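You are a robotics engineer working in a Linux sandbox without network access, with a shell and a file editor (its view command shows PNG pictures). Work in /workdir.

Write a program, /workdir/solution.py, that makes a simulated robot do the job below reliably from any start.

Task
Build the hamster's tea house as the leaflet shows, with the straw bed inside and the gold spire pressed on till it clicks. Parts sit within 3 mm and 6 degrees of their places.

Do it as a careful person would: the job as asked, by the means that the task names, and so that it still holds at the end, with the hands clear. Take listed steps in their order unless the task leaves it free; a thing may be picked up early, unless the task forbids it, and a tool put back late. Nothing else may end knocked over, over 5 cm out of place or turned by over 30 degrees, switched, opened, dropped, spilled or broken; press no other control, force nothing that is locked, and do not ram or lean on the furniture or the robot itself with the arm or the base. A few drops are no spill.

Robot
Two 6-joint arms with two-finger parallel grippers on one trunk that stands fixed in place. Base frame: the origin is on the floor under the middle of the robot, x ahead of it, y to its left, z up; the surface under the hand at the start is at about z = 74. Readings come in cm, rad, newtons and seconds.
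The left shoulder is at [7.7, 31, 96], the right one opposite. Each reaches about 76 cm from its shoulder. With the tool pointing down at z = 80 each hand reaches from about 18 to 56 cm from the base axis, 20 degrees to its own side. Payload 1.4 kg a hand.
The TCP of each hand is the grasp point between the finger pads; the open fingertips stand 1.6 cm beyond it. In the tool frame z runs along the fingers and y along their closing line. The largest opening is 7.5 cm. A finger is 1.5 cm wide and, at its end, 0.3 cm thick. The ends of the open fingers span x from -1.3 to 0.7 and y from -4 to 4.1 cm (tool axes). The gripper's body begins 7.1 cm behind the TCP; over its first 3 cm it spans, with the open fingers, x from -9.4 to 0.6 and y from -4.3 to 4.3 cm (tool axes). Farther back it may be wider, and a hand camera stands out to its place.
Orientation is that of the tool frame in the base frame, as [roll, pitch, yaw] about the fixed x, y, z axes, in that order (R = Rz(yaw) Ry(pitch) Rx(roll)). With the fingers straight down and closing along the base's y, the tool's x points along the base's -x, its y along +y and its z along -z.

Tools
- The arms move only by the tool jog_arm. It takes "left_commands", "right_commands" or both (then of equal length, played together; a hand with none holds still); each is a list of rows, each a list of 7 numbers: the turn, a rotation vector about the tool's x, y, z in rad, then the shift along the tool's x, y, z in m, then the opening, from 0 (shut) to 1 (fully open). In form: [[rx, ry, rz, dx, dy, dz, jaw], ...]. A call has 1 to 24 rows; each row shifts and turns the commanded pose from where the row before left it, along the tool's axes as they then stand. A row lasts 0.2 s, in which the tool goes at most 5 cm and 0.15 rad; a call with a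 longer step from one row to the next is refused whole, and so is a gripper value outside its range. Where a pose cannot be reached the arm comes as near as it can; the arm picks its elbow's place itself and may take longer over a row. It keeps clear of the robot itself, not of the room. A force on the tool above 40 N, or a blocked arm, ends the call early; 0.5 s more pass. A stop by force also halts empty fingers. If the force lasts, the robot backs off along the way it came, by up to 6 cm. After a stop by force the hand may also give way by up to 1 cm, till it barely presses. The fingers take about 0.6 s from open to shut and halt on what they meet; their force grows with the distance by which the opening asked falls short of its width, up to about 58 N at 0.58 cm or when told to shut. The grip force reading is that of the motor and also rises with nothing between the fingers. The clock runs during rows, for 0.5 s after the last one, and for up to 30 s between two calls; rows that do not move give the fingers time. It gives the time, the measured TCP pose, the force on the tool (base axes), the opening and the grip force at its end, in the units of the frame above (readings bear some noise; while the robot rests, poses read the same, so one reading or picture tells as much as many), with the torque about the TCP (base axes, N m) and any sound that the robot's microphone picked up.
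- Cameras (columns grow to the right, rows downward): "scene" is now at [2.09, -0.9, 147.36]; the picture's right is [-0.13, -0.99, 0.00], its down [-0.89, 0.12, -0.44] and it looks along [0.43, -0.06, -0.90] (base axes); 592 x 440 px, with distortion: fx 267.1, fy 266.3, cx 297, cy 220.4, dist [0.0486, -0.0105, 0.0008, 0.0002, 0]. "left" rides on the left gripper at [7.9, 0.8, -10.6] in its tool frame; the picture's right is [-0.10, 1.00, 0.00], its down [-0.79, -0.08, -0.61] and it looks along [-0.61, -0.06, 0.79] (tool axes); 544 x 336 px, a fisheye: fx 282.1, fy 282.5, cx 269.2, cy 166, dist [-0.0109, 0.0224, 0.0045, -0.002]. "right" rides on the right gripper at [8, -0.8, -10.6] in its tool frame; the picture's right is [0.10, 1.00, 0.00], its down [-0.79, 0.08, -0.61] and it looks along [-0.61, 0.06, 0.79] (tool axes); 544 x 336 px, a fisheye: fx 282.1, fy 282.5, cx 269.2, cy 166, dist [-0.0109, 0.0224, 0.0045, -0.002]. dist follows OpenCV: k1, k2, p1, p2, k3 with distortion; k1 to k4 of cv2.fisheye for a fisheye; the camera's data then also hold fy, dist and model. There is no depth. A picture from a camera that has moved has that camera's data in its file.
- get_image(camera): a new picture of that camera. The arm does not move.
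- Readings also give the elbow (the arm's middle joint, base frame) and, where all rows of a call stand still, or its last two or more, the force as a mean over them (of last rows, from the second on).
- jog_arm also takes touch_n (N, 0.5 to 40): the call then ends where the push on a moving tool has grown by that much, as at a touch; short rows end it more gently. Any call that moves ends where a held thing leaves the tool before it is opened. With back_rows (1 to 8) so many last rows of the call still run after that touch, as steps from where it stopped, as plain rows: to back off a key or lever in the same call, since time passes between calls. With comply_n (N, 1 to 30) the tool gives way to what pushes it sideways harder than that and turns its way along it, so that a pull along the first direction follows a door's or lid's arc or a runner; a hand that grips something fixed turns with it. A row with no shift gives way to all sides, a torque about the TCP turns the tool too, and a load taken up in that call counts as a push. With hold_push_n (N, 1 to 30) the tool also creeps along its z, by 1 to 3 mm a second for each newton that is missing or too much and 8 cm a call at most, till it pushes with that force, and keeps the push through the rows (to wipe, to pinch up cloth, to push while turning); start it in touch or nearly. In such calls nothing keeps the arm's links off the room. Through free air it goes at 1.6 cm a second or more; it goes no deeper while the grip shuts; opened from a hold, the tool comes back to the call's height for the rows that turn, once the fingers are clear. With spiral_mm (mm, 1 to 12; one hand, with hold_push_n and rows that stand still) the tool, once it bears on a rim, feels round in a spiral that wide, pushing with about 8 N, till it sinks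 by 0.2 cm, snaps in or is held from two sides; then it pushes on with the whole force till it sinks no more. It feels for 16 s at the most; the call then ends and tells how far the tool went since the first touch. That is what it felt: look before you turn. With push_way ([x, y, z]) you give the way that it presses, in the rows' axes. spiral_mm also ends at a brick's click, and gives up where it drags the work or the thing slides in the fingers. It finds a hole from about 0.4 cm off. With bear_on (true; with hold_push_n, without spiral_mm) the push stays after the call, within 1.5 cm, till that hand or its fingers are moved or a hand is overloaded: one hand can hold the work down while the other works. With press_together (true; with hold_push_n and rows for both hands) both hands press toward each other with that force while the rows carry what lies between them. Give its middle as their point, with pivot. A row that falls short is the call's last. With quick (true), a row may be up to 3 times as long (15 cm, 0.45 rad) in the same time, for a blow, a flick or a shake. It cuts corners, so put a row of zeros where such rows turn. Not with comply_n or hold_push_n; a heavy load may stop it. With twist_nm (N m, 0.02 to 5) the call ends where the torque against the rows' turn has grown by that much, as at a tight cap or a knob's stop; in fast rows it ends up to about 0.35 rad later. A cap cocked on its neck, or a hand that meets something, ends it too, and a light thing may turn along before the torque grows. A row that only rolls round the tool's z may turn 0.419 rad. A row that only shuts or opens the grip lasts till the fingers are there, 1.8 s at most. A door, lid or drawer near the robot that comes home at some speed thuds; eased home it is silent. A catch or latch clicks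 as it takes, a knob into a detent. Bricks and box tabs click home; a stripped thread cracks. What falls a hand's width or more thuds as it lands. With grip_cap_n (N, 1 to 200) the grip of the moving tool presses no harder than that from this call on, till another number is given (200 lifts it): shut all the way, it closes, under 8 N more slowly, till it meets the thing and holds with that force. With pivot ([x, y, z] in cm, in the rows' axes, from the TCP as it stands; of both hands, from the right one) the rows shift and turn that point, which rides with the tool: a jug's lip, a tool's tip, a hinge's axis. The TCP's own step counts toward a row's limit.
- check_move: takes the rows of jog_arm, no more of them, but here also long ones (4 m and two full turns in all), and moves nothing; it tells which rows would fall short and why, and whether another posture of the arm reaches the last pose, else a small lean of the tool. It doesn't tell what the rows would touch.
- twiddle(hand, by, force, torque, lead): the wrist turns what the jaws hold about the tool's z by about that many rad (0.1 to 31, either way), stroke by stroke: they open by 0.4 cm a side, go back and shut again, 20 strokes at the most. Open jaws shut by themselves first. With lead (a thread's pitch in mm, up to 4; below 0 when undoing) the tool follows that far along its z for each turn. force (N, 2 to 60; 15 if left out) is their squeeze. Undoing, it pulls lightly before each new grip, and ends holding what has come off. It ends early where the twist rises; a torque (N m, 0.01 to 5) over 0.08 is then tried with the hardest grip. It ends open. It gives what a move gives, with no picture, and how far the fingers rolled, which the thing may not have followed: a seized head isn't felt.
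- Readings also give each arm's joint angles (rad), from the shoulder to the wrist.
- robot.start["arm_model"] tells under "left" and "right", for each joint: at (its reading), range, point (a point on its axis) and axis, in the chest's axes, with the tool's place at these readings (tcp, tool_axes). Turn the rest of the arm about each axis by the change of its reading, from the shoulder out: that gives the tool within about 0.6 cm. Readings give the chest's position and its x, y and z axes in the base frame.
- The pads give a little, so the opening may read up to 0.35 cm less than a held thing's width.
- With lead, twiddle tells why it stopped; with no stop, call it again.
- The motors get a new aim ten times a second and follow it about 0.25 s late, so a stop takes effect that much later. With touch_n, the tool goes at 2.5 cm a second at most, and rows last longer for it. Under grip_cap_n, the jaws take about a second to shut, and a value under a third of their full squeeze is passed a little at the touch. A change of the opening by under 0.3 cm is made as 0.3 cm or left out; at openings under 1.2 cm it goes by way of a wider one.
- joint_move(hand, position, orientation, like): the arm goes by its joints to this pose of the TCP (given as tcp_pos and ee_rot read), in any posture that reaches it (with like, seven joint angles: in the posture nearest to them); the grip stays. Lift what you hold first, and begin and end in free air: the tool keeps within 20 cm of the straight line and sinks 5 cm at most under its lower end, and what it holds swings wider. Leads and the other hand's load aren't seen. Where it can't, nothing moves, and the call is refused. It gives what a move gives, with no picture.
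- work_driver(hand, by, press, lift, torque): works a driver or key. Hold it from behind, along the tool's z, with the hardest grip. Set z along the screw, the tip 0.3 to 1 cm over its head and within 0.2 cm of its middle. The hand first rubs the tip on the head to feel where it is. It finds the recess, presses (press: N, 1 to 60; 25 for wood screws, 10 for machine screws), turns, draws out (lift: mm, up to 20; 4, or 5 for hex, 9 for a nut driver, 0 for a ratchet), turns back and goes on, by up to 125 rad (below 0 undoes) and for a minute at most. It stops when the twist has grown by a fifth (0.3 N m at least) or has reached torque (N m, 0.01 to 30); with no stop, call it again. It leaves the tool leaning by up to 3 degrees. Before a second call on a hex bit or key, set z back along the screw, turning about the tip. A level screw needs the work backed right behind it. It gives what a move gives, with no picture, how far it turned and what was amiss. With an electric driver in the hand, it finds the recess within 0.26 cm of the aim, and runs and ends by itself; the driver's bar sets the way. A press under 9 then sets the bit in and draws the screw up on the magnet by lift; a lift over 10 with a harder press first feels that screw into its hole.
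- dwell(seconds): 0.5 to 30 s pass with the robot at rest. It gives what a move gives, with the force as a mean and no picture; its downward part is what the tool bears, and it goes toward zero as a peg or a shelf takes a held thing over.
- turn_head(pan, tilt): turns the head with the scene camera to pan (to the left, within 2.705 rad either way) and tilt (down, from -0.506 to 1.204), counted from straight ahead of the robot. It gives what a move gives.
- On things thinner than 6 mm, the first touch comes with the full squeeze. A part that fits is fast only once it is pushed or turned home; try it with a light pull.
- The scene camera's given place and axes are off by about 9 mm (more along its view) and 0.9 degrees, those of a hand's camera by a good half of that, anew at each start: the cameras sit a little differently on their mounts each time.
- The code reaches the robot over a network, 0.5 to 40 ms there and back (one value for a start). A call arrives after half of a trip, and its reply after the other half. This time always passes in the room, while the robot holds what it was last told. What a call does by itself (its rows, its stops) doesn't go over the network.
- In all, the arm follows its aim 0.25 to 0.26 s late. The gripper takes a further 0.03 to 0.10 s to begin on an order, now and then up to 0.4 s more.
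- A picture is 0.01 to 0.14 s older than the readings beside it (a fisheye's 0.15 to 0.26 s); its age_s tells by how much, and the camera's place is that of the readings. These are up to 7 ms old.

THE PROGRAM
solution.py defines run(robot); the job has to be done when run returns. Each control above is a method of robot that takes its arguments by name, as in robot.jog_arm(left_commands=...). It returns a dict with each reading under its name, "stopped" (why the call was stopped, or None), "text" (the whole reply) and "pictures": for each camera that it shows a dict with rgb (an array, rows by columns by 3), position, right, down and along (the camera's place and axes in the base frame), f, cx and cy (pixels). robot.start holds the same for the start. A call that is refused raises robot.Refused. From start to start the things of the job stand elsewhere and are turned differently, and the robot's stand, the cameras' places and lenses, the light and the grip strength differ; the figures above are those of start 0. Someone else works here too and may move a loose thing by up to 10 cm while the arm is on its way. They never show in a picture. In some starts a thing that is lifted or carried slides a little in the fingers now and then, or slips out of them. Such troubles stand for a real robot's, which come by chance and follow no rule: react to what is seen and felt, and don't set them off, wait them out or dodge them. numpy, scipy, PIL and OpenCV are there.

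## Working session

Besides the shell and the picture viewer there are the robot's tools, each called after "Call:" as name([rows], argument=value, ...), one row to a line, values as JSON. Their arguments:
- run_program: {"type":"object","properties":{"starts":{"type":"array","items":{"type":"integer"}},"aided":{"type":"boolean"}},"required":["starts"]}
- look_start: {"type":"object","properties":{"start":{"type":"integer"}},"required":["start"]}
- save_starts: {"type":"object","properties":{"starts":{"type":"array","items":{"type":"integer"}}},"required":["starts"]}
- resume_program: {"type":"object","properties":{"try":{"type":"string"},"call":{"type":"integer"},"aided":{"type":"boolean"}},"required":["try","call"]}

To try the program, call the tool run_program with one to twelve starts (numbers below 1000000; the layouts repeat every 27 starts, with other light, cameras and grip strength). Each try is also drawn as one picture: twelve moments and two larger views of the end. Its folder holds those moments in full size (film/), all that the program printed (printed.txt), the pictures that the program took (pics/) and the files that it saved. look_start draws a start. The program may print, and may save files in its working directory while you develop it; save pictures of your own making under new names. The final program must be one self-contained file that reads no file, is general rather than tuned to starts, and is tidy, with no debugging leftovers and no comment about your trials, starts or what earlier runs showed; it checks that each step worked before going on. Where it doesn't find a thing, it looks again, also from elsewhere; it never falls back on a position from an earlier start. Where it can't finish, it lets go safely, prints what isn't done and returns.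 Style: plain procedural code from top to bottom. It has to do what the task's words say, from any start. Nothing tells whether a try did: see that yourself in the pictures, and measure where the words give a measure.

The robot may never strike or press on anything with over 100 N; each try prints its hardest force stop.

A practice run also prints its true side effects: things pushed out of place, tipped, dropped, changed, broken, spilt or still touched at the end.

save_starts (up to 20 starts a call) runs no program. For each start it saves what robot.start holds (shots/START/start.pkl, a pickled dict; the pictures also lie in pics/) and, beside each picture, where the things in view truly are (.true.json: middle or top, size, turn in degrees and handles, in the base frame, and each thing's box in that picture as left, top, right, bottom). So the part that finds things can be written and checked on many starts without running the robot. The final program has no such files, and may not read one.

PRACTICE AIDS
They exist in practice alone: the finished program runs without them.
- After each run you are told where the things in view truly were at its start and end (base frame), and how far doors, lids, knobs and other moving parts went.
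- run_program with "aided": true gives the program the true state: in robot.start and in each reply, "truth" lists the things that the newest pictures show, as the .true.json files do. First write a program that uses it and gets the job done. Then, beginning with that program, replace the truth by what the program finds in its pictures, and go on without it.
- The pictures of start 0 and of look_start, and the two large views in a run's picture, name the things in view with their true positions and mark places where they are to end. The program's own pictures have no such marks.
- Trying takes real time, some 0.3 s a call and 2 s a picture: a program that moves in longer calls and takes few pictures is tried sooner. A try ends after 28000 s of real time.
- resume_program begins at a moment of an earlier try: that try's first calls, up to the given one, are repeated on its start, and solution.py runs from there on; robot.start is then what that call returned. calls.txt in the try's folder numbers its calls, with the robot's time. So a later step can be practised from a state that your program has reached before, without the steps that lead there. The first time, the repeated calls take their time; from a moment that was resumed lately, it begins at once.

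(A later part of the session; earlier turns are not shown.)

```bash
cd /workdir; cat src/p5*.py
```

```text
# ---------------------------------------------------------------- keeping clear

def balls(arm, q):
    """Middles and radii of balls that cover the arm and its camera; the last four cover the hand."""
    shoulder, elbow, pitch_joint, yaw_joint, t, wrist, R = links(q + bending(q, arm['fault']))
    middles = [*np.linspace(shoulder, elbow, 4), *np.linspace(elbow, pitch_joint, 5)[1:], yaw_joint,
               yaw_joint + 6.5 * wrist[:, 0], t + R @ (arm['eye']['t'] + [0.7, 0, -0.9]), t + R @ [3.5, 0, -12.3],
               *(t + np.array([[-4.4, 0, -12], [-4, 0, -6.5], [-1.5, 0, -3], [0, 0, 0]]) @ R.T)]
    radii = [4.5] * 8 + [4, 4, 2, 1.5, 4, 7, 5, 4]
    return np.array(middles) + arm['foot'] + arm['fault'][6:9], np.array(radii)


def hand_points(arm, q, opening):
    """Balls on the hand (of no size) and round the arm: middles, radii and the berth that each should be given."""
    finger = FINGER_SKIN + opening / 2 * Y
    points = np.vstack([finger, finger * [1, -1, 1], PALM_SKIN])
    R, t = tool_pose(arm, q)
    middles, radii = (values[4:-4] for values in balls(arm, q))
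    return (np.vstack([points @ R.T + t, middles]), np.r_[np.zeros(len(points)), radii],
            np.r_[np.clip(0.22 - 0.07 * points[:, 2], 0, 0.7), np.full(len(radii), 0.7)])


def clearance(points, radii, things):
    """How far each ball stays from the things, up to 3 cm."""
    gaps = np.full(len(points), 3.0)
    for thing in things:
        (R, t), model = world(thing), thing['model']
        local = R.T @ points.T - (t @ R)[:, None]
        near = np.maximum(model['lo'].min(0)[:, None] - local, local - model['hi'].max(0)[:, None]).max(0) < radii + gaps
        if near.any():
            gaps[near] = np.minimum(gaps[near], outside(model, local.T[near]) - radii[near])
    return gaps


def arms_apart(arm, q, other_q=None):
    (a, ra), (b, rb) = balls(arm, q), balls(other(arm), other(arm)['q'] if other_q is None else other_q)
    return (cdist(a, b) - ra[:, None] - rb).min()


def obstacles(*but):
    return [thing for thing in S['things'] + S['room'] if not any(thing is b for b in but)]


def trunk(arm, q):
    """The robot's own body where the arm believes it to be, at these joint readings."""
    R, t = forward(q)
    return node(*chain(tool_pose(arm, q), undo((R, t + arm['foot']))), TRUNK)


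def room_at(arm, q, opening, things):
    """The clearance of the hand, and of what it holds, from these things."""
    points, radii, berth = hand_points(arm, q, opening)
    radii = radii + berth
    if arm['held'] is not None:
        R, t = chain(tool_pose(arm, q), (arm['held']['R'], arm['held']['t']))
        load = arm['held']['kind']['skin'] @ R.T + t
        points, radii = np.vstack([points, load]), np.r_[radii, np.zeros(len(load))]
    return min(clearance(points, radii, things).min(), 2 + clearance(points, radii, [trunk(arm, q)]).min() * 2)


def paced(path, speed):
    """Spreads rows over a path of joint readings, `speed` cm to a row and slower at both ends."""
    path = np.array(path)
    poses = [forward(q) for q in path]
    lengths = [max(np.linalg.norm(b[1] - a[1]), 30 * np.linalg.norm(rotv(b[0] @ a[0].T)), 1e-6) for a, b in zip(poses, poses[1:])]
    along = np.r_[0, np.cumsum(lengths)]
    marks = [along[-1]]
    while marks[-1] > 0:
        marks.append(marks[-1] - min(speed, 0.5 * len(marks), 0.7 + 0.6 * marks[-1]))
    return [np.array([np.interp(mark, along, column) for column in path.T]) for mark in marks[-2::-1]]


def straight(arm, start, end):
    """Joint readings along the straight line between two poses of the tool."""
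    turn = rotv(end[0] @ start[0].T)
    count = int(np.linalg.norm(end[1] - start[1])) + 2
    return [joints_for(arm, (rotm(turn * k) @ start[0], start[1] + (end[1] - start[1]) * k))[0] for k in np.linspace(0, 1, count)]


def glide(arm, goal, speed):
    if joints_for(arm, goal)[1] < 0:
        raise Trouble('the %s arm is too short' % arm['name'])
    if not follow(arm, paced(straight(arm, world(arm['tool']), goal), speed)):
        raise Trouble('the arm was stopped')


def raised(arm, pose, height):
    """Joint readings from a pose up to a height. Where the arm is too short for that, the tool leans outward."""
    path, lean = [], 0.0
    out = unit((pose[1] - arm['foot'] - arm['fault'][6:9]) * [1, 1, 0])
    for z in np.linspace(pose[1][2], max(height, pose[1][2]), int(max(height - pose[1][2], 0) / 1.5) + 2):
        while True:
            q, spare = joints_for(arm, (rotm(np.cross(out, Z) * lean) @ pose[0], np.r_[pose[1][:2], z]))
            if spare > 0.6 or lean > 0.7 or not path:
                break
            lean += 0.04
        path.append(np.clip(q, Q_LOW + 0.03, Q_HIGH - 0.03))
    return path


def rise(arm, height, speed):
    pose = world(arm['tool'])
    if not follow(arm, paced(raised(arm, pose, pose[1][2] + height), speed)):
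        raise Trouble('the arm was stopped')


def route(arm, goal):
    """A path to the goal: up, across at the least height that clears everything well, and down. None if there is none."""
    start, things = world(arm['tool']), obstacles(arm['held'])
    near = np.linalg.norm(goal[1][:2] - start[1][:2]) < 4 and degrees_between(goal[0][:, 0], start[0][:, 0]) < 20
    things += [] if near else [node(model=LOW_AIR)]
    best, lowest = (-9, None), min(start[1][2], goal[1][2])
    for height in np.arange(lowest, 38, 2.0):
        up, down = raised(arm, start, height), raised(arm, goal, height)[::-1]
        across = list(np.linspace(up[-1], down[0], int(np.abs(down[0] - up[-1]).max() / 0.05) + 2))
        room = 2.0
        for q in across[::-1]:
            room = min(room, room_at(arm, q, max(arm['gap'], 7.5 * arm['jaw']), things))
            if room <= best[0]:
                break
        if room > best[0]:
            best = room, up + across + down
        if room >= 2:
            break
    return best[1] if best[0] > 0.7 else None


LOW_AIR = shape([(box(-22, 22, -55, 50, -2, 3.5), ANY)])  # loose parts may lie anywhere in here


def parked(arm):
    return DOWN, arm['foot'] + arm['fault'][6:9] + [20, 15 * arm['side'], 3]


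def crosses(arm, path):
    """Whether a path comes too near to the other arm."""
    return min(arms_apart(arm, q) for q in path) < min(4, arms_apart(arm, arm['q']) - 0.5)


def travel(arm, goal):
    """Takes the tool to a pose in free air; the other arm makes way if it has to."""
    for _ in range(3):
        path = route(arm, goal)
        if path is None:
            park(arm)
            path = route(arm, goal)
        if path is not None and other(arm)['held'] is None and crosses(arm, path):
            park(other(arm))
        if path is None:
            raise Trouble('there is no free way for the %s hand' % arm['name'])
        if follow(arm, paced(path, 3.5)):
            return anchor(arm)
    arm['barred'].append(goal[1])
    raise Trouble('the %s arm was stopped on its way' % arm['name'])


def park(arm):
    if np.linalg.norm(arm['tool']['t'] - parked(arm)[1]) > 3:
        path = route(arm, parked(arm))
        if path is None or not follow(arm, paced(path, 3.5)):
            raise Trouble('the %s arm cannot withdraw' % arm['name'])


# ---------------------------------------------------------------- choosing grips and viewpoints

HOVER = 2.0  # how high a part is held over the mouth of its seat while the cameras look
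FOLDED = 2.28  # with the elbow bent farther than this, the hand may meet its own arm


def strain(arm, poses, height):
    """How awkward it is for the arm to work at these poses of the tool and at a height over them."""
    q, spare = joints_for(arm, poses)
    spare = np.minimum(spare, joints_for(arm, lifted(poses, height))[1] + 0.35)
    lean = np.degrees(np.arccos(np.clip(-poses[0][..., 2, 2], -1, 1)))
    cost = (np.maximum(lean - 15, 0) / 25) ** 2 + np.maximum(3 - spare, 0) ** 2 / 3 + np.maximum(poses[0][..., 2, 0], -0.2)
    cost += q ** 2 @ [0, 0, 0, 0, 0.1, 0.05] + 20 * np.maximum(q[..., 2] - FOLDED, 0)
    return np.where((spare > 0.9) & (lean < 78), cost, np.inf)


def finger_room(arm, pose, part, width, around):
    """How cramped it is for the hand to come straight down on a part and shut, and the opening that is best for that."""
    path = [joints_for(arm, lifted(pose, height))[0] for height in (0, 1.5, 3, 5)]
    best = np.inf, None
    for slack in (2.2, 1.2, 0.8) + (0.45,) * (part['model'] is SPIRE['model']):
        room, opening = 2.5, min(width + slack, 7.5)
        for q, gap in [(path[0], width + 0.4)] + [(q, opening) for q in path]:
            points, radii, berth = hand_points(arm, q, gap)
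            room = min(room, (clearance(points, radii, around) / berth).min(), 3 * room_at(arm, q, gap, []) - 5)
            if room < 0.45 or clearance(points, radii, [part]).min() < 0.1:
                if gap < opening:
                    return best
                break
        else:
            best = min(best, (0.7 * (2.2 - slack) + 2.5 - room + 6 * max(1 - room, 0), opening))
            if room > 2:
                break
    return best


def scraping(arm, sort, poses, body):
    """A quick test of many holds: no end of cost where the camera or the palm would meet the mat, the table or the robot."""
    corners = np.array([arm['eye']['t'] + [0.7, 0, -0.9], (-9.3, -2.6, -4.5), (-9.3, 2.6, -4.5)]) - (FINGER_END - sort['bites'][-1]) * Z
    points, radii = poses[1][:, None] + corners @ poses[0].transpose(0, 2, 1), np.array([2.3, 0.23, 0.23])
    floor = TABLE_TOP * ((np.abs(points[..., :2]) - MAT).max(2) > radii)
    free = (points[..., 2] - floor > radii).all(1) & (outside(TRUNK, (points[:, 0] - body['t']) @ body['R']) > 2)
    return np.where(free, 0, np.inf)


def grip_options(part, seats):
    """Each way (cost, arm, number of the hold, seat) to hold the part such that an arm reaches it and one of the seats."""
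    sort, options = part['kind'], []
    turns, points, _, dislikes = sort['holds']
    poses = chain(world(part), (turns, points))
    for arm in part.get('arms', free_arms()):
        body = trunk(arm, arm['q'])
        first = strain(arm, poses, 4) + scraping(arm, sort, poses, body) + dislikes
        for failed, R in part['failures']:
            first += 2 * (failed is arm) * ((poses[0] * R).sum((1, 2)) > 2.8)
        numbers = np.flatnonzero(first < np.inf)
        for seat in seats if len(numbers) else ():
            poses_there = chain(seat, (turns[numbers], points[numbers]))
            costs = first[numbers] + strain(arm, poses_there, seat[2] + HOVER) + scraping(arm, sort, poses_there, body) + 0.8 * seat[3]
            if sort is SPIRE and seat[2]:
                costs[poses_there[0][:, 2, 2] > -0.76] = np.inf  # too oblique for pressing
            options += [(costs[k], arm, numbers[k], seat) for k in np.flatnonzero(costs < np.inf)]
    return sorted(options, key=lambda option: option[0])


def least_cost(part, seats):
    return min((option[0] for option in grip_options(part, seats)), default=np.inf)


def plan_grip(part, seats, worst, known):
    """The best grip with room for the fingers at both ends: `hold` is the tool's pose in the part's frame.
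    The room that has been worked out for holds of the part as it lies is kept in `known`."""
    sort, best, around = part['kind'], None, obstacles(part, part.get('for'))
    for cost, arm, number, seat in grip_options(part, seats)[:1500]:
        if cost >= worst:
            break
        R, point, width, _ = (column[number] for column in sort['holds'])
        for bite in sort['bites']:
            hold, key = (R, point - (FINGER_END - bite) * R[:, 2]), (arm['name'], number, bite)
            if key not in known:
                known[key] = finger_room(arm, chain(world(part), hold), part, width, around)
            total = cost + known[key][0] + 1.5 * (1 - bite / sort['bites'][0])
            if total < worst:
                total += 0.6 * finger_room(arm, chain(seat, hold), node(*seat[:2], sort['model']), width, around)[0]
            if total < worst:
                worst = total
                best = dict(arm=arm, hold=hold, point=point, width=width, opening=known[key][1], seat=seat, cost=total)
    return best


def seats_at(sort, pose, depth, drop=0.0):
    """A seat is a pose to let the part go in, how deep it has gone in by then, and how far it has yet to slide down.
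    These are all that look alike."""
    return [(pose[0] @ rz(2 * np.pi * k / sort['turns']), pose[1] + drop * Z, depth - drop, drop) for k in range(sort['turns'])]


def any_grip(part, worst=np.inf):
    """The best grip on a part as it lies, wherever it is to go."""
    return plan_grip(part, seats_at(part['kind'], world(part), 0)[:1], worst, {})


def pointing_down(closing):
    return np.array([np.cross(closing, -Z), closing, -Z]).T


def bearings(part):
    """How the fingertips can bear on a part to draw it clear: their place, their opening, the tool's turns and the way to go.
    They go astride a spire that lies too near an edge, and behind a bed that leans over the mat's."""
    R, t = world(part)
    found = []
    if part['kind'] is SPIRE and R[2, 2] < 0.5:
        body, across = SPIRE['skin'] @ R.T + t, unit(np.cross(R[:, 2], Z))
        ways = [way for way in (across, -across) if t[2] < 0 or (np.abs(t + 4 * way)[:2] < MAT).all()] or [across]
        way = max(ways, key=lambda way: clearance(body + way + 2 * Z, 2 + 0 * body[:, 0], obstacles(part)).sum())
        turns = [rotm(lean * across) @ pointing_down(side * across) for side in SIGNS for lean in (0, -0.2, 0.2)]
        for opening in (1.1, 0.7):
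            height = body[:, 2].min() + 0.65 + np.sqrt(0.75 ** 2 - (opening / 2) ** 2)
            found.append((np.r_[(t + 0.65 * R[:, 2])[:2], height], opening, turns, way))
    if part['kind'] is BED and R[2, 2] < 0.98:
        uphill = unit(R[:, 2] * [-1, -1, 0])
        turns = [ry(lean) @ pointing_down(rz(k * np.pi / 12)[0]) for k in range(24) for lean in np.arange(0, 0.6, 0.05)]
        sides = [2.2 * s * R[:, 0] for s in SIGNS] + [2.8 * s * R[:, 1] for s in SIGNS]
        for aside, side in [(aside, side) for aside in (-0.5, 0, 0.6) for side in sides]:  # pushed low down, it turns uphill
            inward = unit(side * [-1, -1, 0])
            for run_up in (1.7, 2.0) if inward @ uphill > 0.45 else ():
                tips = t + 0.3 * R[:, 2] + side - run_up * inward + aside * unit(uphill - (inward @ uphill) * inward)
                found.append((tips, 0.4, turns, inward * (run_up - 0.8 + 1.4 / (inward @ uphill)) + (0.3 - tips[2]) * Z))
    return found


def drawn(pose, way):
    """The tool's pose when its fingertips have gone this way, by a swing under the palm."""
    R = rotm(np.cross(way, Z) / 10) @ pose[0]
    return R, pose[1] + way + FINGER_END * (pose[0] - R)[:, 2]


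def plan_draw(part):
    """The easiest of the bearings that leaves the hand room all the way, or None."""
    def fits(arm, path, things):
        least = 0.5 if part['kind'] is BED else 2 if opening > 1 else 0.1
        return all((clearance(points, radii, things) / berth).min() > least and room_at(arm, q, opening, []) > 2
                   for q in path for points, radii, berth in [hand_points(arm, q, opening)])

    for tips, opening, turns, way in bearings(part):
        options = [(strain(arm, (R, tips), 4) + 100 * (1 + R[2, 2]), arm, (R, tips - FINGER_END * R[:, 2]))
                   for arm in free_arms() for R in turns]
        for cost, arm, pose in sorted((option for option in options if option[0] < np.inf), key=lambda option: option[0]):
            if (fits(arm, straight(arm, pose, lifted(pose, 4)), obstacles() if part['kind'] is BED else obstacles(part))
                    and fits(arm, straight(arm, pose, drawn(pose, way)), obstacles(part))):
                return dict(arm=arm, hold=chain(undo(world(part)), pose), opening=opening, way=way, cost=cost, seat=world(part))
    return None


def on_mat(sort, R, spot):
    """The pose of a part that is turned so and touches the mat, with its middle over a spot."""
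    t = spot - R @ sort['middle']
    return R, t - (sort['model']['points'] @ R[2] + t[2]).min() * Z


def remoteness(spot):
    """How far a spot lies from the handiest places on the mat, in front and to both sides of the house."""
    return abs(abs(spot[1]) - 14) + 0.5 * abs(spot[0] + 6)


def stations(part):
    """Where a part can be set down to be gripped anew: the pose that it then has, and the seats that lead to it."""
    sort, found = part['kind'], []
    others = [thing for thing in S['things'] if thing is not part and thing['parent'] is None]
    for R, t in sort['holders']:
        if clearance(sort['skin'] + t, 0 * sort['skin'][:, 0], others[2:]).min() > 0.3:
            found.append(((R, t), seats_at(sort, (R, t), 1.0)))
    if found and world(part)[0][2, 2] > 0.9:
        return found
    under, disc = ground(np.zeros(3), 42, others), lathe(*[(r, 0) for r in np.linspace(0.3, sort['radius'] + 0.7, 8)], n=32)
    spots = [np.array([x, y, 0.0]) for x in np.arange(-12, 13, 4) for y in np.arange(-36, 37, 4)]
    spots = [spot for spot in spots if np.abs(under(np.clip(spot + disc, -42, 42))).max() < 0.1]
    for number, spot in enumerate(sorted(spots, key=remoteness)):
        for face, turns in sort['rests'][:1 if sort['holders'] else 2]:
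            for yaw in np.arange(0, 2 * np.pi / turns - 0.01, np.pi / 4) if face is UPRIGHT or number < 8 or number % 4 == 0 else ():
                pose = on_mat(sort, rz(yaw) @ face, spot)
                seats = seats_at(sort, pose, 0)
                for tilt in [s * tilt for s in SIGNS for tilt in sort['rocks']] if face is UPRIGHT else ():
                    seats += [(*on_mat(sort, seat[0] @ rotm(tilt), spot), 0, 0) for seat in seats[:sort['turns']]]
                found.append((pose, seats))
    return found


def plan_move(part, seats, stops, places):
    """The first grip of the easiest way to one of the seats, with so many stops at most to grip the part anew.
    The stations are kept in `places`, each with the least that it can cost to go on from there with no stop."""
    known = {}
    best = plan_grip(part, seats, np.inf, known) if stops == 0 else plan_move(part, seats, stops - 1, places)
    if stops == 0 or (not any_grip(part) if best is None else best['cost'] < 6 or stops > 1):
        return best
    for pose, leading in [] if places else stations(part):
        there = dict(part, R=pose[0], t=pose[1], failures=[], **{'for': part})
        if np.abs(difference(pose, world(part))).max() > 0.3:
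            places.append((there, leading, least_cost(there, seats)))
    ways = [(least_cost(part, leading) + (stops > 1 or onward) + 0.1 * remoteness(there['t']), there, leading)
            for there, leading, onward in places if (onward == np.inf) == (stops > 1)]
    for least, there, leading in sorted(ways, key=lambda way: way[0])[:40]:
        worst = np.inf if best is None else best['cost'] - 3
        first = plan_grip(part, leading, worst, known) if least < worst else None
        second = first and plan_move(there, seats, stops - 1, places)
        if second and first['cost'] + second['cost'] + 0.1 * remoteness(there['t']) < worst:
            best = dict(first, cost=first['cost'] + second['cost'] + 0.1 * remoteness(there['t']) + 3)
            if stops > 1:
                break
    return best


def looking_at(arm, point, distance, heading, slope):
    """The tool's pose in which its camera sees a point, just clear of the fingertips, from this direction."""
    sight = unit(arm['eye']['R'] @ [0, -0.27, 1])
    R = rz(heading) @ ry(slope - np.arctan2(sight[2], -sight[0])) @ DOWN
    return R, point - R @ (arm['eye']['t'] + distance * sight)


def viewpoint(arm, points, things, distances, slopes, across=None, other_q=None):
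    """A pose from which the hand's camera sees the points well, if need be from across another line of sight."""
    middle, here, options = points.mean(0), world(arm['tool']), []
    for heading in np.radians(np.arange(-135, 136, 15)):
        for slope in np.radians(slopes):
            for distance in distances:
                pose = looking_at(arm, middle, distance, heading, slope)
                q, spare = joints_for(arm, pose)
                if spare > 1.5 and q[2] < FOLDED and (other_q is None or min(arms_apart(arm, q, o) for o in other_q) > 6):
                    cost = 0.02 * distance + 0.05 * q[5] ** 2 + 0.003 * np.linalg.norm(pose[1] - here[1])
                    cost += 0.3 * abs(slope - np.radians(slopes[0]))
                    cost += sum(np.linalg.norm(pose[1] - barred) < 8 for barred in arm['barred'])
                    cost += 0 if across is None else np.cos(heading - np.arctan2(across[1], across[0])) ** 2
                    options.append((cost, pose, q))
    best, least = None, np.inf
    for cost, pose, q in sorted(options, key=lambda option: option[0]):
        if cost >= least:
            break
        eye = pose[1] + pose[0] @ arm['eye']['t']
        distance = np.linalg.norm(points - eye, axis=1)
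        cost += 1.5 * np.mean(cast(things, eye, (points - eye) / distance[:, None])[0] < distance - 0.5)
        if cost < least and room_at(arm, q, 7.5, obstacles() + [node(model=LOW_AIR)]) > 2.2:
            path = [] if other_q is None else route(arm, pose)
            if other_q is None or path is not None and not crosses(arm, path):
                best, least = pose, cost
    return best
```

```bash
cd /workdir; cat src/p6*.py
```

```text
# ---------------------------------------------------------------- looking

MAT_COLOUR = np.array([82, 105, 85.0])


def make_view(picture, camera, parent):
    """A picture on a camera's node, scaled so that the lit mat has its usual colour."""
    rgb = picture['rgb'].astype(np.float32)
    soft = cv2.GaussianBlur(rgb, (0, 0), 1.5)[::2, ::2].reshape(-1, 3)
    warm, blue = np.log((soft[:, [0, 2]] + 8) / (soft[:, [1]] + 8)).T
    mat = soft[(warm < -0.1) & (np.abs(blue + 0.2) < 0.25) & (soft[:, 1] > 28)]
    if len(mat) > 600:
        S['gain'][camera] = MAT_COLOUR / np.median(mat[mat[:, 1] >= np.median(mat[:, 1])], axis=0)
    rgb *= S['gain'].get(camera, 1)
    lens, maps = {key: picture.get(key) for key in ('f', 'fy', 'cx', 'cy', 'dist', 'model')}, colour_maps(rgb)
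    if S['parts']['spire'][0]['parent'] is not None:  # the spire mirrors the fingers that hold it
        maps[GOLD] = np.maximum(maps[GOLD], maps[HAND])
    return dict(node(parent=parent), lens=lens, rgb=rgb, maps=maps)


def take_view(camera, parent):
    return make_view(S['robot'].get_image(camera=camera)['pictures'][camera], camera, parent)


def sights():
    """All that can be seen or can hide something."""
    return S['things'] + S['room'][:1] + [piece for arm in S['arms'] for piece in arm['fingers'] + arm['body']]


def landmarks():
    return [thing for thing in S['things'] if thing['fixed']]


def share_met(lines, things, wanted):
    """The share of these things' outlines that lay on edges of the pictures."""
    if lines is None:
        return 0.0
    numbers = [k for k, thing in enumerate(things) if any(thing is w for w in wanted)]
    mine = np.isin(lines['number'], numbers) & lines['clear']
    return lines['met'][mine].sum() / (mine.sum() + 3)


def calibrate(arm, views):
    """Finds how the camera sits on its hand, from the fingers' outlines. Tells how well they fit."""
    eye, pieces = arm['eye'], arm['fingers'] + arm['body']
    R, t, best = eye['R'], eye['t'], (-1, None)
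    for offset in [(0, 0, 0)] + [(x, y, z) for x, y in ((0, 0), (0, 0.6), (0, -0.6), (0.6, 0), (-0.6, 0)) for z in (0.9, -0.9)]:
        eye['R'], eye['t'] = R, t + R @ offset
        loosen(eye, leeway(0.45, 0.6), eye['t'])
        lines = fit([(view, pieces, arm['fingers']) for view in views], [eye], 24)
        share = share_met(lines, pieces, pieces)
        log('mount', arm['name'], offset, share, eye['t'] - t, rotv(eye['R'] @ R.T) * 57)  #D
        if share > best[0]:
            best = share, dict(eye)
        if share > 0.78:
            break
    eye.update(best[1])
    snap(views, lines, 'mount')  #D
    return best[0]


def fit_widening(mover, views, wanted, spread, pivot, reach, spacing, widths=(1, 1.6, 2.5, 4), keen=False):
    """Moves a thing, or a camera's carrier, till the wanted things fit the pictures, searching wider while they fit poorly."""
    things, start, best = sights(), (mover['R'], mover['t']), (-1, None)
    for wider in widths:
        mover['R'], mover['t'] = start
        loosen(mover, wider * spread, pivot)
        share = share_met(fit([(view, things, wanted) for view in views], [mover], min(int(wider * reach), 70), spacing), things, wanted)
        log('    widen', len(wanted), wider, reach, share, mover['step'])  #D
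        if share > best[0] + (0.04 if keen else 0.07):
            best = share, dict(mover)
        if share > (0.97 if keen else 0.6):
            break
    mover.update(best[1])
    return best[0]


def find_board(picture):
    """The board's pose in the robot's frame, from a picture of the scene camera, whose node is put in place too."""
    camera = S['scene']
    camera['R'], camera['t'] = read = camera_pose(picture)
    view = make_view(picture, 'scene', camera)
    flat = np.stack(np.meshgrid(np.arange(0, 100, 0.5), np.arange(-90, 90, 0.5), [MAT_HEIGHT]), -1)[:, :, 0]
    most = 0
    for yaw in np.radians(np.arange(-20, 21, 2)):
        pixels = project(view, flat @ rz(yaw).T)
        green = lookup(view['maps'][GREEN], pixels) * inside(view, pixels)
        green = cv2.GaussianBlur(cv2.blur(green, (int(4 * MAT[0]), int(4 * MAT[1]))), (0, 0), 2)
        if green.max() > most:
            most, board = green.max(), (rz(yaw), rz(yaw) @ flat.reshape(-1, 3)[green.argmax()])
    if most < 0.2:
        return None
    camera['R'], camera['t'] = chain(undo(board), read)
    share = fit_widening(camera, [view], landmarks(), leeway(1.2, 1.2), np.zeros(3), 8, 5)
    log('board', most, share, show(board))  #D
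    R, t = chain(read, undo(world(camera)))
    sight = t - read[1]
    return (rz(rotv(R)[2]), t + sight * (MAT_HEIGHT - t[2]) / sight[2]) if share > 0.35 else None


def scene_view():
    view = take_view('scene', S['scene'])
    fit([(view, sights(), landmarks())], [loosen(S['scene'], leeway(0.1, 0.1), np.zeros(3))], 4)
    return view


def find_leaflet(view):
    """Notes the space to keep out of behind the mat: the leaflet's if that shows, else all where it might stand."""
    leaflet = node(t=(19.5, 0, TABLE_TOP), model=LEAFLET)
    things = sights() + [leaflet]
    lines = fit([(view, things, [leaflet])], [loosen(leaflet, leeway((3, 5, 0.01), (0.1, 0.1, 8)), leaflet['t'])], 40, 3)
    log('leaflet', share_met(lines, things, [leaflet]), show(world(leaflet)))  #D
    if share_met(lines, things, [leaflet]) > 0.35:
        S['room'].append(node(*world(leaflet), leaflet_space(22.5)))
        S['backdrop'].append(leaflet)
    else:
        S['room'].append(node(t=(15.5, 0, TABLE_TOP), model=leaflet_space(36)))


def hand_view(arm):
    """A picture from a hand at rest, with the hand fitted to the landmarks."""
    view = take_view(arm['name'], arm['eye'])
    spread = np.linalg.cholesky(uncertainty(arm)[2])
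    blur = view['lens']['f'] * (np.linalg.norm(spread[:3]) / 25 + np.linalg.norm(spread[3:]))
    view['share'] = fit_widening(arm['tool'], [view], landmarks(), spread, arm['tool']['t'], np.clip(1.5 * blur, 8, 50), 5)
    return view


def look(arms, part=None, spread=None, pivot=None, reach=12):
    """Finds where these hands truly are, and fits a part within its spread. Gives the views and how well the part fits."""
    rest(arms[0], 3)
    views, things, share = [hand_view(arm) for arm in arms], sights(), 0.0
    free, wanted = [arm['tool'] for arm in arms], [mark for mark in landmarks() if mark is not part]
    if part is not None:
        keen = part['parent'] is not None and part['kind']['colour'] == WOOD  # a wall that has slid along still fits in part
        for _ in range(1 + keen):
            fit_widening(part, views, [part], spread, pivot, reach, 3, (1, 2.5), keen)
        free, wanted = free + [part], wanted + [part]
    lines = fit([(view, things, wanted) for view in views], free, 4, 3.5)
    snap(views, lines)  #D
    if part is not None:
        share = share_met(lines, things, [part])
    log('look', [(a['name'], round(v['share'], 2), difference(world(a['tool']), tool_pose(a, a['q'])) * [1, 1, 1, 57, 57, 57]) for a, v in zip(arms, views)])  #D
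    if part is not None: log('  part', part['kind']['name'], share, part['prior'][3] @ part['step'] * [1, 1, 1, 57, 57, 57], show(world(part)))  #D
    for arm, view in zip(arms, views):
        if view['share'] > 0.3:
            learn(arm)
    return views, share


# ---------------------------------------------------------------- finding loose parts

def middle_of(part):
    R, t = world(part)
    return t + R @ part['kind']['middle']


def ground(centre, radius, things):
    """A function that gives the height of the surface under points near the centre."""
    steps = np.arange(-radius, radius + 0.2, 0.2)
    eye = np.r_[centre[:2], 600]
    rays = np.stack(np.meshgrid(steps, steps, [-600], indexing='ij'), -1).reshape(-1, 3)
    rays /= np.linalg.norm(rays, axis=1)[:, None]
    heights = np.maximum(600 + cast(things, eye, rays)[0] * rays[:, 2], TABLE_TOP).reshape(len(steps), -1)
    return lambda points: heights[tuple(np.clip(np.round((points[:, :2] - centre[:2] + radius) / 0.2), 0, len(steps) - 1).astype(int).T)]


def stray_colour(view, sort, things):
    """A map of the pixels in the part's own colour that no known thing accounts for."""
    own = view['maps'][sort['colour']]
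    pixels = np.stack(np.meshgrid(np.arange(0, own.shape[1], 2), np.arange(0, own.shape[0], 2)), -1)
    colour = cast(things + S['backdrop'], world(view)[1], rays_of(view, pixels.reshape(-1, 2)))[1].reshape(pixels.shape[:2])
    alike = np.isin(colour, [sort['colour'], HAND, WHITE] + [STRAW] * (sort is SPIRE))
    if sort['colour'] == WOOD:  # it stands out against the mat alone
        alike = colour != GREEN
    known = cv2.dilate(alike.astype(np.uint8), np.ones((3, 3), np.uint8))
    return own * (1 - cv2.resize(known, own.shape[::-1], interpolation=cv2.INTER_NEAREST))


def likely_places(view, sort, stray, count):
    """Places on the table where the stray colour gathers in a patch of the part's size."""
    flat = np.stack(np.meshgrid(np.arange(-21, 24, 0.25), np.arange(-56, 52, 0.25), [0.5 * sort['middle'][2]]), -1)[:, :, 0]
    pixels = project(view, flat)
    plan = lookup(stray, pixels) * inside(view, pixels, 0)
    size = sort['radius'] / 0.25
    patch = cv2.GaussianBlur(plan, (0, 0), 0.4 * size) - 0.7 * cv2.GaussianBlur(plan, (0, 0), size)
    places = []
    while len(places) < count and patch.max() > 0.04:
        places.append(flat.reshape(-1, 3)[patch.argmax()])
        patch[np.linalg.norm(flat - places[-1], axis=2) < 1.2 * sort['radius']] = 0
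    return places


def patch_of(view, sort, stray, place, things):
    """A grid of pixels round a place, with their rays, their colours and how far known things let them see."""
    eye = world(view)[1]
    half = 1.5 * sort['radius'] * view['lens']['f'] / np.linalg.norm(place - eye)
    pixels = project(view, place) + np.stack(np.meshgrid(*[np.linspace(-half, half, 30)] * 2), -1)
    rays, seen = rays_of(view, pixels.reshape(-1, 2)), inside(view, pixels, 0).ravel()
    return dict(eye=eye, rays=rays[seen], far=cast(things, eye, rays[seen])[0], stray=lookup(stray, pixels).ravel()[seen],
                maps=np.array([lookup(one, pixels).ravel()[seen] for one in view['maps']]))


def overlap(patch, part):
    """How well the part's colours cover those of a patch (0 to 1), and the shift that would centre them."""
    far, colour, _, _ = cast([part], patch['eye'], patch['rays'])
    shown = far < patch['far'] + 0.3
    tinted = np.flatnonzero(shown & (colour != ANY))
    own = shown & (colour == part['kind']['colour'])
    if not own.any() or patch['stray'].sum() < 1:
        return 0.0, np.zeros(3)
    rays = np.array([patch['stray'] @ patch['rays'], patch['rays'][own].sum(0)])
    ends = rays * (middle_of(part) - patch['eye'])[2] / rays[:, 2:]
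    return patch['maps'][colour[tinted], tinted].sum() / (len(tinted) + patch['stray'][~own].sum()), ends[0] - ends[1]


def lay(part, R, middle, under, downhill):
    """Lays a part, turned so, on the surface under its middle; over a step it leans till it lies lowest."""
    sort, lowest = part['kind'], np.inf
    for lean in np.arange(0, 0.75 if downhill.any() else 0.01, 0.07):
        leaned = rotm(np.cross(Z, downhill) * lean) @ R
        points = (sort['sole'] - sort['middle']) @ leaned.T + middle
        rise = (under(points) - points[:, 2]).max()
        if rise < lowest - 0.03:
            lowest, part['R'], part['t'] = rise, leaned, middle - leaned @ sort['middle'] + rise * Z


def resting_spread(part, shift, turn):
    """A part that lies level can only slide and swivel; one that leans over a step is less sure."""
    up = Z @ world(part)[0]
    level = min(abs(degrees_between(up, Z) - degrees_between(Z @ face, Z)) for face, _ in part['kind']['rests']) < 2.5
    return leeway((shift, shift, 0.04 if level else 0.2), (0.7, 0.7, turn) if level else (4, 4, turn))


def guesses(patch, part, place, things):
    """The best matching ways for the part to rest near a place. A spire may lie close beside a step as well as over it."""
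    sort, best = part['kind'], []
    under = ground(place, 2 * sort['radius'] + 1, things)
    ring = lathe((0.8 * sort['radius'], 0))
    heights = under(place + ring)
    surfaces = [(under, -unit(heights @ ring) * (np.linalg.norm(heights @ ring) > sort['radius']))]
    if sort is SPIRE and np.ptp(heights) > 0.5:
        surfaces += [(lambda points, z=z: z, np.zeros(3)) for z in (TABLE_TOP, 0) if np.abs(heights - z).min() < 0.1]
    for surface, downhill in surfaces:
        for face, turns in sort['rests']:
            found = []
            for yaw in np.arange(0, 2 * np.pi / turns - 0.01, np.pi / 12):
                middle = place
                for _ in range(3):
                    lay(part, rz(yaw) @ face, middle, surface, downhill)
                    match, shift = overlap(patch, part)
                    found.append((match, part['R'], part['t']))
                    middle = middle + shift * min(1, 0.5 * sort['radius'] / (np.linalg.norm(shift) + 1e-6))
                found[-3:] = [max(found[-3:], key=lambda guess: guess[0])]
            best += sorted(found, key=lambda guess: -guess[0])[:max(4 // len(sort['rests']), 2)]
    return sorted(best, key=lambda guess: -guess[0])


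def find_in(view, part, earlier):
    """Looks for a part all over a picture and leaves it at the best match, or as it was if that is nearly as good.
    Its outline has to fit the earlier views too, if a little to the side. Tells how good the match is (0 to 1)."""
    sort, things = part['kind'], [thing for thing in sights() if thing is not part]
    solid = [thing for thing in S['things'] if thing is not part and thing['parent'] is None]
    stray, before = stray_colour(view, sort, things), dict(part)
    best, earlier = (0.0, part['R'], part['t']), [loosen(one, leeway(0.5, 0.1), one['t']) for one in earlier]
    for place in likely_places(view, sort, stray, 3):
        patch = patch_of(view, sort, stray, place, things)
        tries = [(overlap(patch, before)[0], *world(before))] + guesses(patch, part, place, solid)
        for number, (first, part['R'], part['t']) in enumerate(tries):
            if first > 0.2 and first > 0.6 * best[0]:
                loosen(part, resting_spread(part, 0.5, 8), middle_of(part))
                for one in earlier:
                    set_step(one, np.zeros(6))
                reach = int(np.clip(view['lens']['f'] / np.linalg.norm(place - patch['eye']), 6, 16))
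                lines = fit([(one, things + [part], [part]) for one in (view, *earlier)], [part, *earlier], reach, 2.5)
                merit = (overlap(patch, part)[0] + share_met(lines, things + [part], [part])) / 2
                merit += 0.05 * (number == 0 and not earlier)
                log('    guess', sort['name'], place, first, merit, show(world(part)))  #D
                if merit > best[0]:
                    best = merit, part['R'], part['t']
    merit, part['R'], part['t'] = best
    if sort is STOREY:  # its ends look alike: the top is where it was before, or else where toppling off the mat takes it
        outward = unit(part['t'] - np.clip(part['t'], (4 - MAT[0], 4 - MAT[1], -9), (MAT[0] - 4, MAT[1] - 4, 9)))
        if part['R'][:, 2] @ (before['R'][:, 2] + 0.5 * outward) < 0:
            part['R'], part['t'] = chain(world(part), (DOWN, 2 * sort['middle']))
    log('find', sort['name'], merit, show(world(part)))  #D
    return merit
```

```bash
cd /workdir; cat src/p7*.py
```

```text
# ---------------------------------------------------------------- picking up

FULL_GRIP = 200  # the cap that leaves the fingers all their force, as pressing needs


def spot(view, part, least=0.4, earlier=()):
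    """Takes a part's place from a picture, if it shows there."""
    before = part['R'], part['t']
    if find_in(view, part, earlier) > least:
        part['fixed'], part['lost'] = False, False
        return True
    part['R'], part['t'] = before
    return False


def eye_on(part, point, slopes, across=None):
    """Brings a free hand to where its camera sees a point. Gives the arm, or None if there is no such place."""
    for arm in sorted(free_arms(), key=lambda arm: -arm['side'] * point[1]):
        pose = viewpoint(arm, point + lathe((2, 0.5), n=6), obstacles(part), (24, 28, 33), slopes, across)
        if pose is not None and route(arm, pose) is not None:
            travel(arm, pose)
            set_jaws(arm, 7.5)
            return arm
    return None


def view_of(part, point, slopes=(75, 60, 45), across=None):
    """A view of a point of the table, or None. It keeps its place when the hand moves on."""
    arm = eye_on(part, point, slopes, across)
    if arm is None:
        return None
    view = look([arm])[0][0]
    attach(view, None)
    return view


def glance(part, point, again=True):
    """Looks for a part near a point; one that shows only at the picture's side gets a second look."""
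    view = view_of(part, point)
    if view is None or not spot(view, part, 0.6 if part['kind']['colour'] == WOOD else 0.45):
        return False
    return not again or np.linalg.norm(middle_of(part) - point) < 7 or glance(part, middle_of(part), False)


def size_up(part):
    """Looks at a lying spire from its side and from above: one line of sight does not tell whether its tip is down."""
    views = [view_of(part, middle_of(part), slopes, part['R'][:, 2]) for slopes in ((25, 35, 45), (85, 75, 65))]
    return None not in views and spot(views[1], part, 0.45, views[:1])


def locate(part):
    """Finds a part anew: the head's camera gives a hint, and the hands' cameras search the table from there."""
    for arm in S['arms']:
        park(arm)
    hint = middle_of(part)
    if spot(scene_view(), part, 0.15) and glance(part, middle_of(part)):
        return
    points = [np.array([x, y, 0.0]) for x in (-12, 11) for y in (-42, -26, -9, 9, 26, 42)]
    for point in [hint * [1, 1, 0]] + sorted(points, key=lambda point: np.linalg.norm(point - hint)):
        if glance(part, point):
            return
    part['lost'] = True
    raise Trouble('the %s is nowhere to be seen' % part['kind']['name'])


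def hidden(view, part):
    """Whether other things keep most of a part from a camera."""
    return len(outline(view, sights(), [part])['point']) < 0.25 * len(outline(view, [part], [part])['point'])


def recheck(arm, part, thorough):
    """Looks at a part from the hand over it, and all round it if it is not quite there. Tells whether its place is known."""
    if part['fixed']:
        views, share = look([arm], part, leeway((0.08, 0.15, 0.03), (1, 3, 2)), part['t'] + 0.5 * Z)
        return share > 0.3 or spot(views[0], part)
    views, share = look([arm], part, resting_spread(part, 0.3, 4), middle_of(part))
    if share > 0.5 and not thorough or hidden(views[0], part):
        return not thorough
    return spot(views[0], part) or share > 0.35


def nearest_turn(part, hold, pose):
    """Renames the part's like sides so that the hold comes nearest to a pose of the tool. Gives the hold's pose."""
    turns = part['kind']['turns']
    part['R'] = max((part['R'] @ rz(2 * np.pi * k / turns) for k in range(turns)), key=lambda R: np.trace(R @ hold[0] @ pose[0].T))
    return chain(world(part), hold)


def lift_neighbour(part, seats):
    """Where a part in its holder is in the way of a loose part, one hand holds it aside. Gives the other hand's grip."""
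    waiting, ways = [thing for thing in S['things'][2:] if thing['fixed'] and not thing['built']], []
    for neighbour in waiting if not part['fixed'] and len(free_arms()) == 2 else ():
        home = neighbour['t']
        if np.linalg.norm(home - part['t']) < 14:
            neighbour['t'] = home - 50 * Z
            plan, neighbour['t'] = plan_move(part, seats, 1, []), home
            if plan is not None and any_grip(dict(neighbour, arms=[other(plan['arm'])], **{'for': neighbour})):
                ways.append((plan, neighbour))
    if not ways:
        return None
    plan, neighbour = min(ways, key=lambda way: way[0]['cost'])
    neighbour.update(arms=[other(plan['arm'])], holder=seats_at(neighbour['kind'], world(neighbour), 1.0))
    try:
        park(pick(neighbour, neighbour['holder']))
    finally:
        del neighbour['arms']
    return plan


def approach(part, seats):
    """Brings a hand close over the part and looks, till the part lies as the grip was planned for."""
    for attempt in range(6):
        if part['lost'] or not (attempt or part['fixed'] or any_grip(part)):
            locate(part)
        thorough = not size_up(part) if part['kind'] is SPIRE and part['R'][2, 2] < 0.9 else attempt == 0
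        plan = plan_move(part, seats, 2, []) or plan_draw(part) or lift_neighbour(part, seats)
        if plan is None:
            part['lost'] = not part['fixed']
            raise Trouble('there is no way to grip the ' + part['kind']['name'])
        arm, planned = plan['arm'], chain(world(part), plan['hold'])
        log('plan', arm['name'], plan['cost'], 'open', plan['opening'], 'lean', degrees_between(planned[0][:, 2], -Z), show(planned), 'to', show(plan['seat']), plan['seat'][2:])  #D
        part['failures'].append((arm, planned[0]))
        set_jaws(arm, plan['opening'])
        travel(arm, lifted(planned, 4))
        for close in (False, True):
            part['lost'] = not recheck(arm, part, thorough and not close)
            pose = nearest_turn(part, plan['hold'], planned)
            moved = difference(pose, planned, FINGER_END * Z)
            if part['lost'] or np.linalg.norm(moved[:3]) > 0.7 or np.linalg.norm(moved[3:]) > 0.15:
                break
            if close:
                return plan
            glide(arm, lifted(pose, 1.8), 1.0)
        if attempt == 0 or not part['lost']:
            part['failures'].pop()
    raise Trouble('the %s does not lie still' % part['kind']['name'])


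def grasp(part, plan):
    """Goes down on the part and shuts the fingers, which square it up between them."""
    arm, goal = plan['arm'], chain(world(part), plan['hold'])
    trim(arm, lifted(goal, 1.5), FINGER_END * Z, (0.15, 0.5, 2, 2))
    glide(arm, lifted(goal, 0.4), 0.7)
    trim(arm, goal, FINGER_END * Z, (0.1, 0.1, 1.5, 1.5))
    log('grasp miss', difference(goal, world(arm['tool']), FINGER_END * Z))  #D
    arm['width'] = plan['width']
    set_jaws(arm, 0, grip_cap_n=20 if part['kind'] is BED else FULL_GRIP if part['kind'] is SPIRE and plan['seat'][2] else 35)
    log('gap', arm['gap'], 'force', S['reply'][arm['name'] + '_grip_force'])  #D
    if not holding(arm):
        raise Trouble('the fingers have missed the ' + part['kind']['name'])
    part['from'] = (*world(part), part['fixed'])
    attach(part, arm['tool'])
    point = part['R'] @ plan['point'] + part['t']
    part['R'] = rotm(np.cross(part['R'] @ plan['hold'][0][:, 1], Y)) @ part['R']
    part['t'] = point * [1, 0, 1] - part['R'] @ plan['point']
    arm['held'], arm['bound'], part['fixed'] = part, plan['seat'], False


def expect_level(part):
    """A part that is left on the mat at a slight tilt will settle upright."""
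    up = part['R'][:, 2]
    if up[2] > 0.75:
        level = rotm(unit(np.cross(up, Z)) * np.radians(degrees_between(up, Z))) @ part['R']
        part['R'], part['t'] = on_mat(part['kind'], level, middle_of(part) * [1, 1, 0])


def draw_out(part, plan):
    """Sets the fingertips to a part and draws it a little way."""
    arm, pose, tips = plan['arm'], chain(world(part), plan['hold']), FINGER_END * Z
    trim(arm, lifted(pose, 1.2), tips, (0.07, 0.2, 2, 2))
    trim(arm, lifted(pose, 0.7), tips, (0.1, 0.1, 2, 2))
    trim(arm, lifted(pose, 0.3), tips, (0.07, 0.07, 2, 2))
    trim(arm, pose, tips, (0.12, 0.05, 3, 3), 5)
    log('astride', difference(pose, world(arm['tool']), tips), S['reply'][arm['name'] + '_contact_force'])  #D
    S['robot'].get_image(camera=arm['name'])  #D
    for share in np.linspace(0, 1, 7)[1:] ** 1.5:
        trim(arm, drawn(pose, share * plan['way']), tips, (0.08 + 0.15 * share, 0.08, 3, 3), 4)
        log('drawn', difference(pose, world(arm['tool']), tips), S['reply'][arm['name'] + '_contact_force'])  #D
        S['robot'].get_image(camera=arm['name'])  #D
    rest(arm)
    rise(arm, 4, 0.5)
    part['t'], part['failures'] = part['t'] + 0.7 * plan['way'], []
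    expect_level(part)
    part['lost'] = not recheck(arm, part, True)


def pick(part, seats):
    """Takes a part up. Gives the arm, which is bound for one of the seats or for a place on the way."""
    for _ in range(4):
        plan = approach(part, seats)
        if 'way' not in plan:
            grasp(part, plan)
            rise(plan['arm'], 3.5, 0.5)
            return plan['arm']
        draw_out(part, plan)
    raise Trouble('the %s cannot be drawn clear' % part['kind']['name'])
```

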